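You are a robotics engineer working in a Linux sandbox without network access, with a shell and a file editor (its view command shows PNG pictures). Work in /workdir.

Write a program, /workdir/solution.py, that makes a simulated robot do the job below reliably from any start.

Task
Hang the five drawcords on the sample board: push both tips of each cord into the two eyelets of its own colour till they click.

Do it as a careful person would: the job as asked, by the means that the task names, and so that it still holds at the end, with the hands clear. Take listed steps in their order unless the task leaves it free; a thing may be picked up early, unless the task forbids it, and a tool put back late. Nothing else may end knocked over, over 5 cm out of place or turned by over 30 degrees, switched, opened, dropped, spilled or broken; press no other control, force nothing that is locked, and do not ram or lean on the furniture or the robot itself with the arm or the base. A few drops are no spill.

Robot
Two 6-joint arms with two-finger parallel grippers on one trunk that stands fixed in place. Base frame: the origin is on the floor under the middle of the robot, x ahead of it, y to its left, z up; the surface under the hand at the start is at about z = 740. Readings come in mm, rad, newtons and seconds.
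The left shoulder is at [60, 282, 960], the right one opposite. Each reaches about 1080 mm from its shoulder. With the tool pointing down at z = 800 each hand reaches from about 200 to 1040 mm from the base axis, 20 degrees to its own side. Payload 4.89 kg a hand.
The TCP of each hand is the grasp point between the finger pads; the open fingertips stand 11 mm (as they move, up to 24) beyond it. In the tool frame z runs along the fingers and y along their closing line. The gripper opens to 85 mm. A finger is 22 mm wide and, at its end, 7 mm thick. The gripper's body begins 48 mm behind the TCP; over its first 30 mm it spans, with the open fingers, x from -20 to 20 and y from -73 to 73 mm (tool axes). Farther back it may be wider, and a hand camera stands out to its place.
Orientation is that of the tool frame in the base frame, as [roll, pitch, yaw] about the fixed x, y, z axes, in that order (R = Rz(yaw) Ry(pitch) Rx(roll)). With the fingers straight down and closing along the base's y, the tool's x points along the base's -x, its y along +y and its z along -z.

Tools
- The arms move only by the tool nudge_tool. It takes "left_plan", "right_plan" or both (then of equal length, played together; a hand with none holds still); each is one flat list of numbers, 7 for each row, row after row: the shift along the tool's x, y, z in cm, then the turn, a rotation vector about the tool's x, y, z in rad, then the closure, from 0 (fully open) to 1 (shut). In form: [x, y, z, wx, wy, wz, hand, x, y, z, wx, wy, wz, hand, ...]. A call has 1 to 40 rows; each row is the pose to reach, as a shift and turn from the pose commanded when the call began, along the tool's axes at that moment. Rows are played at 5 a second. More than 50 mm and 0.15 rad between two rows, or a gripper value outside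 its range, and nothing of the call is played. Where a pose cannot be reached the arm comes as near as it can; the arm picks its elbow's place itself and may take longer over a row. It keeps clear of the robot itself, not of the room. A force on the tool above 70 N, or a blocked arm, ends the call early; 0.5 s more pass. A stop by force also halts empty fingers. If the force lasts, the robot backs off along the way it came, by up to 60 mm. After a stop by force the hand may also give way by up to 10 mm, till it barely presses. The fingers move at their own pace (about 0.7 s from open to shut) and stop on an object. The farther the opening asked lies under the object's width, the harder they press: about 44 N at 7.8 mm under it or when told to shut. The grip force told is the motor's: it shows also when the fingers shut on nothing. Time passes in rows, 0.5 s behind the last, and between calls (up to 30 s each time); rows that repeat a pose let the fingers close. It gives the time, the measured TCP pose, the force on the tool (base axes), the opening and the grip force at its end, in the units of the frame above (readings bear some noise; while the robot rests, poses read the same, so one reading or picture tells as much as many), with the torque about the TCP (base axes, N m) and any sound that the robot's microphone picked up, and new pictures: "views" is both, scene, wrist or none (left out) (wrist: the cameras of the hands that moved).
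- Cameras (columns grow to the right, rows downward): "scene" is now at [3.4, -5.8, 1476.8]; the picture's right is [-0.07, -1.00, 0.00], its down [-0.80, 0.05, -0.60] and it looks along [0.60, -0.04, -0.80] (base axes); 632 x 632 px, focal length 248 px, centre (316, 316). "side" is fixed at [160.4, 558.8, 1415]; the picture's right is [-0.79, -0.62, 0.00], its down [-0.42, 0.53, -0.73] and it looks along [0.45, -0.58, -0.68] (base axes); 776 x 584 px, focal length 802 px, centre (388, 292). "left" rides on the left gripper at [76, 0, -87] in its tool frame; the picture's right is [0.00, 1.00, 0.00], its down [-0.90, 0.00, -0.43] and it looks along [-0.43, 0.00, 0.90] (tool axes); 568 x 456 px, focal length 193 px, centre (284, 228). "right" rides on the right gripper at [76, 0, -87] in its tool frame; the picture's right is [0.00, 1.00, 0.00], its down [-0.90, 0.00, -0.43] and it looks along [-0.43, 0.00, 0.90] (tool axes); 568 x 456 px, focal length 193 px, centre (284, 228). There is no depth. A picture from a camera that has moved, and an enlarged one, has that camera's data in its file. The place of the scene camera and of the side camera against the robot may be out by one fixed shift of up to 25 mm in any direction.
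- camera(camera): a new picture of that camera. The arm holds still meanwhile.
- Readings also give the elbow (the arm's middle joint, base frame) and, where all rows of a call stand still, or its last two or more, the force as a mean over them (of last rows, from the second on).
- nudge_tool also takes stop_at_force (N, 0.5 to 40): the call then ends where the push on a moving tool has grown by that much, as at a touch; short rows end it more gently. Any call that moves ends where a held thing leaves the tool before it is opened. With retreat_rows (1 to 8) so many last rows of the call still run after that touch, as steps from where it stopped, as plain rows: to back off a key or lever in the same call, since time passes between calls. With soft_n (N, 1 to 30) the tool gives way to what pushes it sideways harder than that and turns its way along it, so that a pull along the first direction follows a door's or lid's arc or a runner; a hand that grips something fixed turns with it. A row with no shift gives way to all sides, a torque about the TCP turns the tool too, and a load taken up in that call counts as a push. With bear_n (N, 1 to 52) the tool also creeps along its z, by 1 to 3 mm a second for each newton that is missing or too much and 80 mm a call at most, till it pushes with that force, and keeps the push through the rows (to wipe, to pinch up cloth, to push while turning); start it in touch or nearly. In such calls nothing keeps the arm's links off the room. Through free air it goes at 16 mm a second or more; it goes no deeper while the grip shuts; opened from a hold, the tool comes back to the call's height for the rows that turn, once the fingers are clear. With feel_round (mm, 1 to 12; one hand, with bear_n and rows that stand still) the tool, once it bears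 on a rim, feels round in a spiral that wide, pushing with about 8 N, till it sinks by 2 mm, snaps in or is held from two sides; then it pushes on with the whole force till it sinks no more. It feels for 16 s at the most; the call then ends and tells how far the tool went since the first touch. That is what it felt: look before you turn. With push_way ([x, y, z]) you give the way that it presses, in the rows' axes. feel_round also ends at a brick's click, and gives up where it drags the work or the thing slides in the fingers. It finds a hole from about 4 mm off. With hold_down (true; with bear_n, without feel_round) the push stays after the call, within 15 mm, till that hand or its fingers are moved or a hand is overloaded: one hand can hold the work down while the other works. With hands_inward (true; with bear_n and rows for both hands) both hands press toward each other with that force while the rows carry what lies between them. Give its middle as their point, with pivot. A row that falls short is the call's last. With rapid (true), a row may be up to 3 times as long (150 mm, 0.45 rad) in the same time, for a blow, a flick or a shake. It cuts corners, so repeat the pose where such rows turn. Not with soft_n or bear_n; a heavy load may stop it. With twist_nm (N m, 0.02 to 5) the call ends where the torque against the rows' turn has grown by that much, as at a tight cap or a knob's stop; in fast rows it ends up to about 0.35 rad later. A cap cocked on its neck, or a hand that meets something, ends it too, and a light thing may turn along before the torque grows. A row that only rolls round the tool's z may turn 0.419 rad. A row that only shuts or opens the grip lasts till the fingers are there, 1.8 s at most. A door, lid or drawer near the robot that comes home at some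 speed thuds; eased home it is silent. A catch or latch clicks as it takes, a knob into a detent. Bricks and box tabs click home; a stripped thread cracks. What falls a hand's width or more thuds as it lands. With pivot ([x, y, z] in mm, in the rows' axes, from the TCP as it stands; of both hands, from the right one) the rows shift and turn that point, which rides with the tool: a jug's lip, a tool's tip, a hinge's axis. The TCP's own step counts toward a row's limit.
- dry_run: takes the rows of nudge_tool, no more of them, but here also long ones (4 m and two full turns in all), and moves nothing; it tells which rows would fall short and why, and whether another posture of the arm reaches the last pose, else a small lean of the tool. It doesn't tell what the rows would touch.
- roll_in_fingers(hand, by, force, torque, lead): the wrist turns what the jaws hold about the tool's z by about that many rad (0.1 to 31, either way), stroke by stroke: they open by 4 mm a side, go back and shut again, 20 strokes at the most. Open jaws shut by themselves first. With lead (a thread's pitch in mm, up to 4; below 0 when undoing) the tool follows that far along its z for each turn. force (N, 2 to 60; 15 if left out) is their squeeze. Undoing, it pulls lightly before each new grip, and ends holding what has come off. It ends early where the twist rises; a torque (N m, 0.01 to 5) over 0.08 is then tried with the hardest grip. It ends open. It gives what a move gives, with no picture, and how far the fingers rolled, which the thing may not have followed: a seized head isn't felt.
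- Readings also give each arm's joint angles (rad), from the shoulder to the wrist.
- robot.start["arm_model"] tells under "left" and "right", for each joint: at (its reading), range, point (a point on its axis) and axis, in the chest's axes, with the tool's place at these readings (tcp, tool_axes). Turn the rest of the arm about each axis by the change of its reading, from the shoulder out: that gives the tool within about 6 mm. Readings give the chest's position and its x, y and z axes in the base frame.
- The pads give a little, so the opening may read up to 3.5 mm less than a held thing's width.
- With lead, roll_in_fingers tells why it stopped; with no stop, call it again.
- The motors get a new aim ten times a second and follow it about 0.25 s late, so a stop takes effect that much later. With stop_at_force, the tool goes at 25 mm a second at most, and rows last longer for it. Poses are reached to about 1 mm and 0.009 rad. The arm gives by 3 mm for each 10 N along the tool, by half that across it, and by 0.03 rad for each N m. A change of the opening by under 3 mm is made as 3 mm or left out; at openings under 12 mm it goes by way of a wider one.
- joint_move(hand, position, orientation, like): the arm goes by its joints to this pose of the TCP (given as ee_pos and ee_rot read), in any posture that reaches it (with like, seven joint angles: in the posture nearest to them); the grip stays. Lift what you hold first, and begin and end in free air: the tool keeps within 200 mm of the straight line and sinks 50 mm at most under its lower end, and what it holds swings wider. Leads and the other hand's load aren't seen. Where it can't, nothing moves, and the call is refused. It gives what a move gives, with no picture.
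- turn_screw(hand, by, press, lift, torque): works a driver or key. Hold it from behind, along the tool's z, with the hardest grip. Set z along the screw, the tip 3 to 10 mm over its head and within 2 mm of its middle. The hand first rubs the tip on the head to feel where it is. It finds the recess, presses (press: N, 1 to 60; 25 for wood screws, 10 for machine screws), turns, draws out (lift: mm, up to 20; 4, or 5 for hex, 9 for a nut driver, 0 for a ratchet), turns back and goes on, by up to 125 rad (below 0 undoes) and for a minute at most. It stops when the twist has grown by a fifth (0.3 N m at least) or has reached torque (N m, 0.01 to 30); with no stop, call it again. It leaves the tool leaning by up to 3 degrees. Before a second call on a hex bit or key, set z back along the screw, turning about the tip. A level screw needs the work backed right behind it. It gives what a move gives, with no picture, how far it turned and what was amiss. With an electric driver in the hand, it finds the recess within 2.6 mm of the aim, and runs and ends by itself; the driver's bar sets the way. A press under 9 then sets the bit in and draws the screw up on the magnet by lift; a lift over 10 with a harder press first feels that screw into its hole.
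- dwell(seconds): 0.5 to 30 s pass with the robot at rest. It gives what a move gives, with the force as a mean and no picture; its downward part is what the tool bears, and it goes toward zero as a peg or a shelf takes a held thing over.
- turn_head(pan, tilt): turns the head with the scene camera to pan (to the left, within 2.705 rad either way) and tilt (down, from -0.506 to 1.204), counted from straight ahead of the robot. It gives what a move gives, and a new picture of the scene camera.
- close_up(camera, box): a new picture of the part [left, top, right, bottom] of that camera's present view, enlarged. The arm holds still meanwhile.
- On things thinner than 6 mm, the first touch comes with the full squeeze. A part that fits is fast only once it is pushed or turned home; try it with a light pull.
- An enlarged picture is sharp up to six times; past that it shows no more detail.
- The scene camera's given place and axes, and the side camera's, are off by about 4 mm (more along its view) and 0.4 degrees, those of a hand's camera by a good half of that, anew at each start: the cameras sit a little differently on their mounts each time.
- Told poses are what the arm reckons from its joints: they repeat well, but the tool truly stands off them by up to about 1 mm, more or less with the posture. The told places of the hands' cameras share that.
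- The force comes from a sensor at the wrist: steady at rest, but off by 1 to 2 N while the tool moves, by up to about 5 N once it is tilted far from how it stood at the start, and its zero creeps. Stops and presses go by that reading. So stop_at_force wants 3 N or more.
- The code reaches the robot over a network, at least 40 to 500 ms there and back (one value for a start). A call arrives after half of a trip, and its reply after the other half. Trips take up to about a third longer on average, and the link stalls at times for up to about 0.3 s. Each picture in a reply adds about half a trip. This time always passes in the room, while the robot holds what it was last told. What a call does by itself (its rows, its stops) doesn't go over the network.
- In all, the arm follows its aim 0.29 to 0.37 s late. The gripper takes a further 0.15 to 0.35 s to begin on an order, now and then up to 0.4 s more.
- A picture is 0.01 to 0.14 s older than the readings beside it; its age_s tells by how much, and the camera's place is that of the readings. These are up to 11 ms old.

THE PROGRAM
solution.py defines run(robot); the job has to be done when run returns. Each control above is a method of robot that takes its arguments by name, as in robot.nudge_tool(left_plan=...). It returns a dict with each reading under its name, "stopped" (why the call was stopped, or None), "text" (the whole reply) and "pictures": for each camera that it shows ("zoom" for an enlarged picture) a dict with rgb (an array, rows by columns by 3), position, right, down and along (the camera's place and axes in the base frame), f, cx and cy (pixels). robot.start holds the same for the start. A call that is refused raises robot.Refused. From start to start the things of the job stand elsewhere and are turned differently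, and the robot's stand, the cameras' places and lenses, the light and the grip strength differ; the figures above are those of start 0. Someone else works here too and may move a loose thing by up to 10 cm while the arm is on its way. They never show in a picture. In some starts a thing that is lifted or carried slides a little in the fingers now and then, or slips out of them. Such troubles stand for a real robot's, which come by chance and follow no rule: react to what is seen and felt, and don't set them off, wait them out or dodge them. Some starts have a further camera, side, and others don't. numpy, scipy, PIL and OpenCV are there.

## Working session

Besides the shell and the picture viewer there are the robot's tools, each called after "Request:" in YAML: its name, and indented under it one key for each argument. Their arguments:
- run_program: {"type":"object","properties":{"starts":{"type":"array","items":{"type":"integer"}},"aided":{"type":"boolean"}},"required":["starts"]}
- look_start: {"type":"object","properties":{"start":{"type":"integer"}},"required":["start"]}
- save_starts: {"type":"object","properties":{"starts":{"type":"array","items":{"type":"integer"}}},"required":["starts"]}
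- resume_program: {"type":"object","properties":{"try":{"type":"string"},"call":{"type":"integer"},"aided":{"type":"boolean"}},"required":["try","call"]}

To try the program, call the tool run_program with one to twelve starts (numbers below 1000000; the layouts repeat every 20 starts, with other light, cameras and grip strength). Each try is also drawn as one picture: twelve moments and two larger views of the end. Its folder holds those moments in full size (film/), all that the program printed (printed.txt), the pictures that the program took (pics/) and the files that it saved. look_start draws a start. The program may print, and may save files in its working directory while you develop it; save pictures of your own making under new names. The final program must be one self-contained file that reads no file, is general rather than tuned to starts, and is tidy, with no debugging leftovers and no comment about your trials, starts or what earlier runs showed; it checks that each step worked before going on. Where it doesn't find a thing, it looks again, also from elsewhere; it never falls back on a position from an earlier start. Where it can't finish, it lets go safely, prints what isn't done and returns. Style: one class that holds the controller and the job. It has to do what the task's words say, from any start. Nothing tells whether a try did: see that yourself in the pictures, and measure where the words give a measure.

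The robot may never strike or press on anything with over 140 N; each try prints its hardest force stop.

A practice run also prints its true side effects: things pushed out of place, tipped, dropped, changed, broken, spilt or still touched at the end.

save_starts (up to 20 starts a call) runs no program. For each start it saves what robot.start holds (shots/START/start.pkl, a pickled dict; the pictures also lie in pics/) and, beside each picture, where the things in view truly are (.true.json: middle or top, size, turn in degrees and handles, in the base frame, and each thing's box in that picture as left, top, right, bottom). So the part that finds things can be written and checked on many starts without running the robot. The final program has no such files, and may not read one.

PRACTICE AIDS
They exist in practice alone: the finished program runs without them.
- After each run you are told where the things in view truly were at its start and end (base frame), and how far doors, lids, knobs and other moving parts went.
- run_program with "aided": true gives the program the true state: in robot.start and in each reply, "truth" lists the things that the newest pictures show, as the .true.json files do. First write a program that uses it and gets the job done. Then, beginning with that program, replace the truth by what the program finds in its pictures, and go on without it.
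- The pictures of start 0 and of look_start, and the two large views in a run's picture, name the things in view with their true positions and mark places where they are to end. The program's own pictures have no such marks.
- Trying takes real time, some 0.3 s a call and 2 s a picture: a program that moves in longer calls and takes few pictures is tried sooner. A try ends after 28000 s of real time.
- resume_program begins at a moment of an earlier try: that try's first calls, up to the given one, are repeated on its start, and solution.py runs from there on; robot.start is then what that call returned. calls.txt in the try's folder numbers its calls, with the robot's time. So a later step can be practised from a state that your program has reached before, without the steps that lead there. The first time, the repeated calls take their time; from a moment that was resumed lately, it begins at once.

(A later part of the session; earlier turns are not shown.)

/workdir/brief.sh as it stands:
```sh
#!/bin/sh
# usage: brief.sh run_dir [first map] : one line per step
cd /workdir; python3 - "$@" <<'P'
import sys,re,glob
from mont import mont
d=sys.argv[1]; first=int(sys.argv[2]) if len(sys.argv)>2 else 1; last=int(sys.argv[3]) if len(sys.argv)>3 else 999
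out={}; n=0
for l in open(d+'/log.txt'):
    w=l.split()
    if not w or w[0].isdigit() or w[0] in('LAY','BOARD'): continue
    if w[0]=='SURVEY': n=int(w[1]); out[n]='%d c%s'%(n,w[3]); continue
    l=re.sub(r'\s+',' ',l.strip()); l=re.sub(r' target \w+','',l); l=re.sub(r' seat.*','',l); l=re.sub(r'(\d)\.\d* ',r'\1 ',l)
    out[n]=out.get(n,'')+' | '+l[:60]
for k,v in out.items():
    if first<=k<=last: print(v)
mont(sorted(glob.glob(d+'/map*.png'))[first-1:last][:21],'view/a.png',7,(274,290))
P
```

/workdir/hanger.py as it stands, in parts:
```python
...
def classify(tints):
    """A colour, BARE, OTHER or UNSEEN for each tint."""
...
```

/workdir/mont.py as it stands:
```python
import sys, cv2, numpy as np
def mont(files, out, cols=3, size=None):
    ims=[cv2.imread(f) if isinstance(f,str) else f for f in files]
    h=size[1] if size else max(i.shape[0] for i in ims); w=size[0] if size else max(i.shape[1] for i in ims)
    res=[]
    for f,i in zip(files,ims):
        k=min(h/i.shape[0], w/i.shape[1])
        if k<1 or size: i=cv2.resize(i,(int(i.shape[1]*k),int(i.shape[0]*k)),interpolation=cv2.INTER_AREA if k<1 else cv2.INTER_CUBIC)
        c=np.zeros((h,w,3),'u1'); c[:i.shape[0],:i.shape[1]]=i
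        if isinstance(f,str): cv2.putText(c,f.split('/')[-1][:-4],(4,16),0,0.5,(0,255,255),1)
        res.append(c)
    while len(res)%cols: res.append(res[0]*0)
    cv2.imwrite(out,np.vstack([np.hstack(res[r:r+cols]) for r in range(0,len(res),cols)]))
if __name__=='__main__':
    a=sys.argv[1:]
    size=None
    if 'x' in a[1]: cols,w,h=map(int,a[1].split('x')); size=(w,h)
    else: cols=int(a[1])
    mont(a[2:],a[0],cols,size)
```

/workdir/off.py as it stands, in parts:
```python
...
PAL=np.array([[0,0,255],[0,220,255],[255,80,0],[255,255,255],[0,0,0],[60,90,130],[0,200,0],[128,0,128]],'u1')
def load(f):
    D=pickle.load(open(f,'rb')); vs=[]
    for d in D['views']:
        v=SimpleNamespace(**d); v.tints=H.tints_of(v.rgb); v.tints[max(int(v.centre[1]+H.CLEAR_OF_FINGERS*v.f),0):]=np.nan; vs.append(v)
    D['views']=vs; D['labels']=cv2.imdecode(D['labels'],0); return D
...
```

Request:
run_program:
  starts: [224,238,258,370,363,269,335,255]
  aided: true

```text
start 224: the program ran to its end; ended at 590 s after 325 calls; force stops 0; side effects: none; picture: runs/064_start224/film.png
truly, at the start (base frame, mm): red drawcord middle [514.0, 31.0, 743.0]; red cord tip middle [579.0, 90.0, 746.0], turned -64.0 degrees; red cord tip middle [602.0, 52.0, 746.0], turned -63.0 degrees; yellow drawcord middle [635.0, 208.0, 743.0]; yellow cord tip middle [704.0, 264.0, 746.0], turned -65.0 degrees; yellow cord tip middle [722.0, 225.0, 746.0], turned -65.0 degrees; blue drawcord middle [575.0, -93.0, 743.0]; blue cord tip middle [663.0, -75.0, 746.0], turned -93.0 degrees; blue cord tip middle [661.0, -117.0, 746.0], turned -93.0 degrees; white drawcord middle [494.0, 12.0, 745.0]; white cord tip middle [586.0, 11.0, 746.0], turned -104.0 degrees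; white cord tip middle [569.0, -34.0, 746.0], turned -105.0 degrees; black drawcord middle [458.0, -212.0, 743.0]; black cord tip middle [525.0, -153.0, 746.0], turned -62.0 degrees; black cord tip middle [545.0, -190.0, 746.0], turned -62.0 degrees; large lock spring middle [500.0, 290.0, 763.0], turned -90.0 degrees
truly, at the end (base frame, mm): red drawcord middle [599.0, 154.0, 780.0]; red cord tip middle [684.0, 172.0, 792.0], turned -90.0 degrees; red cord tip middle [684.0, 133.0, 792.0], turned -91.0 degrees; yellow drawcord middle [600.0, 68.0, 776.0]; yellow cord tip middle [684.0, 93.0, 792.0], turned -91.0 degrees; yellow cord tip middle [684.0, 52.0, 792.0], turned -90.0 degrees; blue drawcord middle [599.0, -7.0, 779.0]; blue cord tip middle [684.0, 12.0, 792.0], turned -90.0 degrees; blue cord tip middle [684.0, -28.0, 792.0], turned -90.0 degrees; white drawcord middle [599.0, -87.0, 779.0]; white cord tip middle [684.0, -68.0, 792.0], turned -90.0 degrees; white cord tip middle [684.0, -108.0, 792.0], turned -90.0 degrees; black drawcord middle [599.0, -166.0, 779.0]; black cord tip middle [684.0, -148.0, 792.0], turned -90.0 degrees; black cord tip middle [684.0, -188.0, 792.0], turned -90.0 degrees; large lock spring middle [500.0, 328.0, 763.0], turned -90.0 degrees
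limit
surveys 17 clock 589.9

start 238: the program ran to its end; ended at 679 s after 295 calls; force stops 0; side effects: none; picture: runs/064_start238/film.png
truly, at the start (base frame, mm): red drawcord middle [591.0, -1.0, 743.0]; red cord tip middle [661.0, 54.0, 746.0], turned -66.0 degrees; red cord tip middle [678.0, 16.0, 746.0], turned -66.0 degrees; yellow drawcord middle [576.0, 149.0, 743.0]; yellow cord tip middle [662.0, 168.0, 746.0], turned -91.0 degrees; yellow cord tip middle [662.0, 127.0, 746.0], turned -91.0 degrees; blue drawcord middle [556.0, -127.0, 743.0]; blue cord tip middle [644.0, -116.0, 746.0], turned -96.0 degrees; blue cord tip middle [640.0, -158.0, 746.0], turned -96.0 degrees; white drawcord middle [628.0, -135.0, 751.0]; white cord tip middle [713.0, -108.0, 746.0], turned -88.0 degrees; white cord tip middle [714.0, -150.0, 746.0], turned -88.0 degrees; black drawcord middle [522.0, -226.0, 743.0]; black cord tip middle [610.0, -224.0, 746.0], turned -102.0 degrees; black cord tip middle [601.0, -265.0, 746.0], turned -102.0 degrees; large lock spring middle [550.0, 240.0, 763.0], turned -90.0 degrees
truly, at the end (base frame, mm): red drawcord middle [649.0, 103.0, 780.0]; red cord tip middle [734.0, 122.0, 792.0], turned -90.0 degrees; red cord tip middle [734.0, 82.0, 792.0], turned -90.0 degrees; yellow drawcord middle [649.0, 24.0, 778.0]; yellow cord tip middle [734.0, 42.0, 792.0], turned -90.0 degrees; yellow cord tip middle [734.0, 2.0, 792.0], turned -90.0 degrees; blue drawcord middle [649.0, -55.0, 780.0]; blue cord tip middle [734.0, -38.0, 792.0], turned -90.0 degrees; blue cord tip middle [734.0, -78.0, 792.0], turned -90.0 degrees; white drawcord middle [598.0, -135.0, 762.0]; white cord tip middle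 [734.0, -118.0, 792.0], turned -89.0 degrees; white cord tip middle [495.0, -228.0, 747.0], turned 133.0 degrees; black drawcord middle [471.0, 29.0, 743.0]; black cord tip middle [499.0, -79.0, 746.0], turned 174.0 degrees; black cord tip middle [367.0, -5.0, 746.0], turned 130.0 degrees; large lock spring middle [550.0, 278.0, 763.0], turned -90.0 degrees
Setback: the blue cord can't be taken where it was seen
Setback: a move was stopped: stopped in row 5 (right hand): the arm was blocked; the commanded pose is now the measured one
limit
surveys 17 clock 678.4

start 258: the program ran to its end; ended at 611 s after 324 calls; force stops 0; side effects: none; picture: runs/064_start258/film.png
truly, at the start (base frame, mm): red drawcord middle [591.0, -1.0, 743.0]; red cord tip middle [661.0, 54.0, 746.0], turned -66.0 degrees; red cord tip middle [678.0, 16.0, 746.0], turned -66.0 degrees; yellow drawcord middle [576.0, 149.0, 743.0]; yellow cord tip middle [662.0, 168.0, 746.0], turned -91.0 degrees; yellow cord tip middle [662.0, 127.0, 746.0], turned -91.0 degrees; blue drawcord middle [556.0, -127.0, 743.0]; blue cord tip middle [644.0, -116.0, 746.0], turned -96.0 degrees; blue cord tip middle [640.0, -158.0, 746.0], turned -96.0 degrees; white drawcord middle [628.0, -135.0, 751.0]; white cord tip middle [713.0, -108.0, 746.0], turned -88.0 degrees; white cord tip middle [714.0, -150.0, 746.0], turned -88.0 degrees; black drawcord middle [522.0, -226.0, 743.0]; black cord tip middle [610.0, -224.0, 746.0], turned -102.0 degrees; black cord tip middle [601.0, -265.0, 746.0], turned -102.0 degrees; spring rack middle [550.0, 297.0, 750.0], turned -90.0 degrees
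truly, at the end (base frame, mm): red drawcord middle [355.0, -264.0, 743.0]; red cord tip middle [253.0, -228.0, 746.0], turned 51.0 degrees; red cord tip middle [374.0, -160.0, 746.0], turned 9.0 degrees; yellow drawcord middle [369.0, 0.0, 745.0]; yellow cord tip middle [260.0, 65.0, 746.0], turned 26.0 degrees; yellow cord tip middle [476.0, 70.0, 746.0], turned -38.0 degrees; blue drawcord middle [556.0, -128.0, 743.0]; blue cord tip middle [645.0, -116.0, 746.0], turned -96.0 degrees; blue cord tip middle [640.0, -158.0, 746.0], turned -96.0 degrees; white drawcord middle [628.0, -135.0, 751.0]; white cord tip middle [713.0, -108.0, 746.0], turned -88.0 degrees; white cord tip middle [714.0, -150.0, 746.0], turned -88.0 degrees; black drawcord middle [522.0, -226.0, 743.0]; black cord tip middle [610.0, -224.0, 746.0], turned -102.0 degrees; black cord tip middle [601.0, -265.0, 746.0], turned -102.0 degrees; spring rack middle [550.0, 297.0, 750.0], turned -90.0 degrees
Setback: the red cord can't be taken where it was seen
Setback: the red cord can't be taken where it was seen
Setback: the red cord can't be taken where it was seen
Setback: the red cord can't be taken where it was seen
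Setback: the red cord can't be taken where it was seen
limit
surveys 17 clock 610.9

start 370: the program ran to its end; ended at 695 s after 323 calls; force stops 0; side effects: none; picture: runs/064_start370/film.png
truly, at the start (base frame, mm): red drawcord middle [496.0, 76.0, 743.0]; red cord tip middle [578.0, 111.0, 746.0], turned -81.0 degrees; red cord tip middle [584.0, 69.0, 746.0], turned -81.0 degrees; yellow drawcord middle [532.0, 138.0, 743.0]; yellow cord tip middle [598.0, 188.0, 746.0], turned -55.0 degrees; yellow cord tip middle [622.0, 153.0, 746.0], turned -55.0 degrees; blue drawcord middle [508.0, -94.0, 743.0]; blue cord tip middle [594.0, -71.0, 746.0], turned -89.0 degrees; blue cord tip middle [595.0, -113.0, 746.0], turned -89.0 degrees; white drawcord middle [570.0, -25.0, 743.0]; white cord tip middle [657.0, -6.0, 746.0], turned -91.0 degrees; white cord tip middle [656.0, -48.0, 746.0], turned -91.0 degrees; black drawcord middle [554.0, -211.0, 743.0]; black cord tip middle [642.0, -200.0, 746.0], turned -96.0 degrees; black cord tip middle [637.0, -242.0, 746.0], turned -96.0 degrees; large lock housing middle [685.0, 374.0, 766.0], turned -90.0 degrees
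truly, at the end (base frame, mm): red drawcord middle [601.0, 148.0, 776.0]; red cord tip middle [684.0, 173.0, 792.0], turned -91.0 degrees; red cord tip middle [684.0, 132.0, 792.0], turned -90.0 degrees; yellow drawcord middle [601.0, 91.0, 783.0]; yellow cord tip middle [684.0, 92.0, 792.0], turned -90.0 degrees; yellow cord tip middle [683.0, 52.0, 792.0], turned -90.0 degrees; blue drawcord middle [599.0, -6.0, 779.0]; blue cord tip middle [684.0, 12.0, 792.0], turned -90.0 degrees; blue cord tip middle [684.0, -28.0, 792.0], turned -90.0 degrees; white drawcord middle [559.0, -80.0, 758.0]; white cord tip middle [684.0, -68.0, 792.0], turned -90.0 degrees; white cord tip middle [501.0, -191.0, 746.0], turned 165.0 degrees; black drawcord middle [317.0, -164.0, 743.0]; black cord tip middle [252.0, -86.0, 746.0], turned 21.0 degrees; black cord tip middle [366.0, -75.0, 746.0], turned -9.0 degrees; large lock spring middle [500.0, 328.0, 763.0], turned -90.0 degrees
Setback: the red cord's tip can't be taken as it lies
Setback: the red cord's tip can't be taken as it lies
limit
surveys 17 clock 694.5

start 363: the program ran to its end; ended at 669 s after 324 calls; force stops 0; side effects: none; picture: runs/064_start363/film.png
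truly, at the start (base frame, mm): red drawcord middle [558.0, 44.0, 743.0]; red cord tip middle [621.0, 106.0, 746.0], turned -59.0 degrees; red cord tip middle [642.0, 70.0, 746.0], turned -59.0 degrees; yellow drawcord middle [555.0, 236.0, 743.0]; yellow cord tip middle [644.0, 222.0, 746.0], turned -117.0 degrees; yellow cord tip middle [626.0, 185.0, 746.0], turned -116.0 degrees; blue drawcord middle [580.0, -129.0, 743.0]; blue cord tip middle [644.0, -67.0, 746.0], turned -60.0 degrees; blue cord tip middle [665.0, -103.0, 746.0], turned -60.0 degrees; white drawcord middle [496.0, -31.0, 743.0]; white cord tip middle [580.0, -2.0, 746.0], turned -84.0 degrees; white cord tip middle [584.0, -44.0, 746.0], turned -84.0 degrees; black drawcord middle [560.0, -204.0, 743.0]; black cord tip middle [636.0, -157.0, 746.0], turned -72.0 degrees; black cord tip middle [649.0, -197.0, 746.0], turned -72.0 degrees; large lock housing middle [685.0, 374.0, 766.0], turned -90.0 degrees
truly, at the end (base frame, mm): red drawcord middle [599.0, 153.0, 780.0]; red cord tip middle [684.0, 172.0, 792.0], turned -90.0 degrees; red cord tip middle [684.0, 132.0, 792.0], turned -90.0 degrees; yellow drawcord middle [599.0, 68.0, 779.0]; yellow cord tip middle [684.0, 92.0, 792.0], turned -90.0 degrees; yellow cord tip middle [684.0, 52.0, 792.0], turned -90.0 degrees; blue drawcord middle [598.0, -6.0, 780.0]; blue cord tip middle [684.0, 12.0, 792.0], turned -90.0 degrees; blue cord tip middle [684.0, -27.0, 792.0], turned -91.0 degrees; white drawcord middle [603.0, -86.0, 772.0]; white cord tip middle [684.0, -67.0, 792.0], turned -91.0 degrees; white cord tip middle [684.0, -108.0, 792.0], turned -90.0 degrees; black drawcord middle [599.0, -167.0, 778.0]; black cord tip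 middle [684.0, -148.0, 792.0], turned -90.0 degrees; black cord tip middle [684.0, -188.0, 792.0], turned -89.0 degrees; large lock spring middle [498.0, 330.0, 763.0], turned -91.0 degrees
Setback: the white cord can't be taken where it was seen
limit
surveys 17 clock 668.8

start 269: the program ran to its end; ended at 540 s after 286 calls; force stops 0; side effects: none; picture: runs/064_start269/film.png
truly, at the start (base frame, mm): red drawcord middle [523.0, 102.0, 743.0]; red cord tip middle [612.0, 103.0, 746.0], turned -103.0 degrees; red cord tip middle [603.0, 62.0, 746.0], turned -103.0 degrees; yellow drawcord middle [501.0, 194.0, 743.0]; yellow cord tip middle [590.0, 186.0, 746.0], turned -109.0 degrees; yellow cord tip middle [576.0, 147.0, 746.0], turned -109.0 degrees; blue drawcord middle [469.0, -50.0, 744.0]; blue cord tip middle [558.0, -59.0, 746.0], turned -109.0 degrees; blue cord tip middle [547.0, -88.0, 747.0], turned -102.0 degrees; white drawcord middle [556.0, -21.0, 743.0]; white cord tip middle [645.0, -17.0, 746.0], turned -101.0 degrees; white cord tip middle [637.0, -58.0, 746.0], turned -101.0 degrees; black drawcord middle [533.0, -103.0, 743.0]; black cord tip middle [625.0, -122.0, 746.0], turned -114.0 degrees; black cord tip middle [593.0, -168.0, 746.0], turned -121.0 degrees; large lock spring middle [500.0, 290.0, 763.0], turned -90.0 degrees
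truly, at the end (base frame, mm): red drawcord middle [598.0, 153.0, 780.0]; red cord tip middle [683.0, 172.0, 792.0], turned -90.0 degrees; red cord tip middle [684.0, 132.0, 792.0], turned -90.0 degrees; yellow drawcord middle [599.0, 73.0, 780.0]; yellow cord tip middle [684.0, 92.0, 792.0], turned -90.0 degrees; yellow cord tip middle [684.0, 52.0, 792.0], turned -90.0 degrees; blue drawcord middle [599.0, -7.0, 778.0]; blue cord tip middle [684.0, 12.0, 792.0], turned -90.0 degrees; blue cord tip middle [684.0, -28.0, 792.0], turned -90.0 degrees; white drawcord middle [599.0, -85.0, 779.0]; white cord tip middle [684.0, -68.0, 792.0], turned -90.0 degrees; white cord tip middle [684.0, -108.0, 792.0], turned -90.0 degrees; black drawcord middle [555.0, -150.0, 759.0]; black cord tip middle [684.0, -148.0, 792.0], turned -90.0 degrees; black cord tip middle [472.0, -249.0, 746.0], turned 151.0 degrees; large lock spring middle [500.0, 328.0, 763.0], turned -90.0 degrees
Setback: the black cord can't be taken where it was seen
Setback: the black cord's tip can't be taken as it lies
limit
surveys 17 clock 540.3

start 335: the program ran to its end; ended at 622 s after 354 calls; force stops 0; side effects: none; picture: runs/064_start335/film.png
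truly, at the start (base frame, mm): red drawcord middle [489.0, 52.0, 743.0]; red cord tip middle [571.0, 86.0, 746.0], turned -81.0 degrees; red cord tip middle [577.0, 45.0, 746.0], turned -81.0 degrees; yellow drawcord middle [497.0, 161.0, 743.0]; yellow cord tip middle [568.0, 214.0, 746.0], turned -67.0 degrees; yellow cord tip middle [585.0, 175.0, 746.0], turned -67.0 degrees; blue drawcord middle [501.0, -95.0, 743.0]; blue cord tip middle [588.0, -73.0, 746.0], turned -90.0 degrees; blue cord tip middle [588.0, -115.0, 746.0], turned -90.0 degrees; white drawcord middle [929.0, -96.0, 761.0]; white cord tip middle [962.0, -68.0, 746.0], turned 34.0 degrees; white cord tip middle [969.0, -43.0, 747.0], turned 33.0 degrees; black drawcord middle [540.0, -207.0, 743.0]; black cord tip middle [628.0, -218.0, 746.0], turned -111.0 degrees; black cord tip middle [613.0, -258.0, 746.0], turned -111.0 degrees; large lock housing middle [685.0, 374.0, 766.0], turned -90.0 degrees
truly, at the end (base frame, mm): red drawcord middle [599.0, 153.0, 780.0]; red cord tip middle [684.0, 172.0, 792.0], turned -90.0 degrees; red cord tip middle [684.0, 132.0, 792.0], turned -90.0 degrees; yellow drawcord middle [599.0, 73.0, 780.0]; yellow cord tip middle [684.0, 92.0, 792.0], turned -90.0 degrees; yellow cord tip middle [684.0, 52.0, 792.0], turned -90.0 degrees; blue drawcord middle [599.0, -5.0, 778.0]; blue cord tip middle [684.0, 12.0, 792.0], turned -90.0 degrees; blue cord tip middle [684.0, -27.0, 792.0], turned -91.0 degrees; white drawcord middle [553.0, -114.0, 763.0]; white cord tip middle [684.0, -68.0, 792.0], turned -90.0 degrees; white cord tip middle [426.0, -109.0, 755.0], turned -118.0 degrees; black drawcord middle [380.0, 71.0, 743.0]; black cord tip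 middle [448.0, -14.0, 746.0], turned -158.0 degrees; black cord tip middle [308.0, -6.0, 746.0], turned 158.0 degrees; spring rack middle [500.0, 347.0, 750.0], turned -90.0 degrees
Setback: the white cord's tip can't be taken as it lies
Setback: the white cord's tip can't be taken as it lies
limit
surveys 17 clock 621.5

start 255: the program ran to its end; ended at 787 s after 362 calls; force stops 0; side effects: none; picture: runs/064_start255/film.png
truly, at the start (base frame, mm): red drawcord middle [489.0, 52.0, 743.0]; red cord tip middle [571.0, 87.0, 746.0], turned -81.0 degrees; red cord tip middle [577.0, 45.0, 746.0], turned -81.0 degrees; yellow drawcord middle [497.0, 161.0, 743.0]; yellow cord tip middle [568.0, 214.0, 746.0], turned -67.0 degrees; yellow cord tip middle [585.0, 176.0, 746.0], turned -67.0 degrees; blue drawcord middle [501.0, -94.0, 743.0]; blue cord tip middle [588.0, -73.0, 746.0], turned -90.0 degrees; blue cord tip middle [588.0, -115.0, 746.0], turned -90.0 degrees; white drawcord middle [929.0, -96.0, 761.0]; white cord tip middle [962.0, -68.0, 746.0], turned 34.0 degrees; white cord tip middle [969.0, -43.0, 747.0], turned 33.0 degrees; black drawcord middle [540.0, -207.0, 743.0]; black cord tip middle [628.0, -218.0, 746.0], turned -111.0 degrees; black cord tip middle [613.0, -257.0, 746.0], turned -111.0 degrees; large lock housing middle [685.0, 375.0, 766.0], turned -90.0 degrees
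truly, at the end (base frame, mm): red drawcord middle [599.0, 153.0, 780.0]; red cord tip middle [684.0, 173.0, 792.0], turned -90.0 degrees; red cord tip middle [684.0, 132.0, 792.0], turned -90.0 degrees; yellow drawcord middle [599.0, 74.0, 781.0]; yellow cord tip middle [684.0, 93.0, 792.0], turned -90.0 degrees; yellow cord tip middle [684.0, 52.0, 792.0], turned -90.0 degrees; blue drawcord middle [598.0, -5.0, 780.0]; blue cord tip middle [684.0, 13.0, 792.0], turned -90.0 degrees; blue cord tip middle [683.0, -27.0, 792.0], turned -90.0 degrees; white drawcord middle [608.0, -71.0, 774.0]; white cord tip middle [684.0, -68.0, 792.0], turned 80.0 degrees; white cord tip middle [683.0, -108.0, 792.0], turned -91.0 degrees; black drawcord middle [600.0, -166.0, 778.0]; black cord tip middle [684.0, -147.0, 792.0], turned -90.0 degrees; black cord tip middle [684.0, -187.0, 792.0], turned -90.0 degrees; large lock spring middle [500.0, 290.0, 763.0], turned -90.0 degrees
limit
surveys 17 clock 787.0
```

```bash
cd /workdir && ./brief.sh runs/064_start238 | cut -c1-190; grep -B6 -A3 "arm was blocked" runs/064_start238/log.txt | grep -v " l [0-9]* \[" | cut -c1-180|head -12; cat > lab.py <<'P'
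import sys
from off import *
ims=[]
for a in sys.argv[1:]:
    r,n,i=a.split(':'); v=load(glob.glob(f'runs/{r}')[0]+'/survey%02d.pkl'%int(n))['views'][int(i)]
    k=max(int(v.centre[1]+H.CLEAR_OF_FINGERS*v.f),0)
    ims+= [v.rgb[:k,:,::-1].copy(),PAL[H.classify(v.tints)][:k]]
mont(ims,'view/b.png',4,(490,340))
P
python3 lab.py 064_start258:1:2 064_start258:1:3 064_start370:1:2 064_start363:1:3 064_start238:1:2 064_start238:1:3 064_start224:1:2 064_start269:1:3
```

```text
1 c14 | PICK left yellow [524 143 -1.22] pinch
2 c32 | PICK left red [654 51 0.43] tip | PLUG left 0 True t 4.5
3 c51 | FREE red 0 [-175 -119.] -103 | PICK left red [569 21 -1.79] tip | PLUG left 1 True t 4.9
4 c68 | PICK right white [ 579 -132 1.57] pinch
5 c87 | PICK right blue [ 503 -121 1.4] pinch
6 c106 | PICK left yellow [357 10 1.52] tip | PLUG left 2 True t 4.6
7 c125 | FREE yellow 2 [-199 -113.] -122 | PICK left yellow [550 -55 -2.13] tip | PLUG left 3 True t 4.7
8 c142 | PICK right black [ 486 -193 0.35] pinch
9 c160 | PICK right blue [ 301 -191 2 ] tip | SETBACK the blue cord can't be taken where it was seen
10 c170 | PICK left black [445 33 0.] pinch
11 c188 | PICK right blue [ 301 -191 2.01] tip | SETBACK a move was stopped: stopped in row 5 (right hand): t
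12 c201 | PICK right blue [ 378 -304 0.17] pinch
13 c219 | PICK right blue [ 529 -283 0.19] tip | PLUG right 4 True t 4.5
14 c238 | FREE blue 4 [-143 -142.] -84 | PICK right blue [ 596 -162 -1.46] tip | PLUG right 5 True t 4.5
15 c255 | PICK right white [375 59 3.73] tip | PLUG right 6 True t 4.2
16 c275 | FREE white 6 [-11 -68.] -20 | COMB right 6 | UNFOLD True | end [-309 -140.]
SURVEY 11 call 188 t 417.9 cpu 0.9 filled [0, 1, 2, 3] clicked 4 edge -499.0 {'blue': 2240, 'white': 2159, 'black': 1947}
  PICK right blue [ 301.84 -191.      2.01] tip target blue
    189 425.5 r 20 [ 447.6  -121.7   879.5     2.01   -0.     -0.  ] err [ 0.76  1.65 -0.5 ] F [0.0, -0.1, 0.8] w 21.5   
    191 428.6 r 5 [ 302.5 -191.1  880.     2.     0.    -0. ] err [ 0.66 -0.1   0.  ] F [1.1, 0.6, 0.6] w 21.5   
    193 431.4 r 5 [ 217.2  -230.5   879.5     2.01   -0.     -0.  ] err [60.35 28.15 -0.5 ] F [-0.1, 0.2, -0.3] w 21.5   5 (right hand): the arm was blocked; the commanded pose ['t
  SETBACK a move was stopped: stopped in row 5 (right hand): the arm was blocked; the commanded pose is now the measured one
    195 434.1 r 1 [ 216.4  -231.1   878.4     2.01   -0.     -0.  ] err [0. 0. 0.] F [0.7, 0.6, 0.2] w 21.5   ['the right upper arm leant on something, up to 15 N', 'stops so far: 
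```

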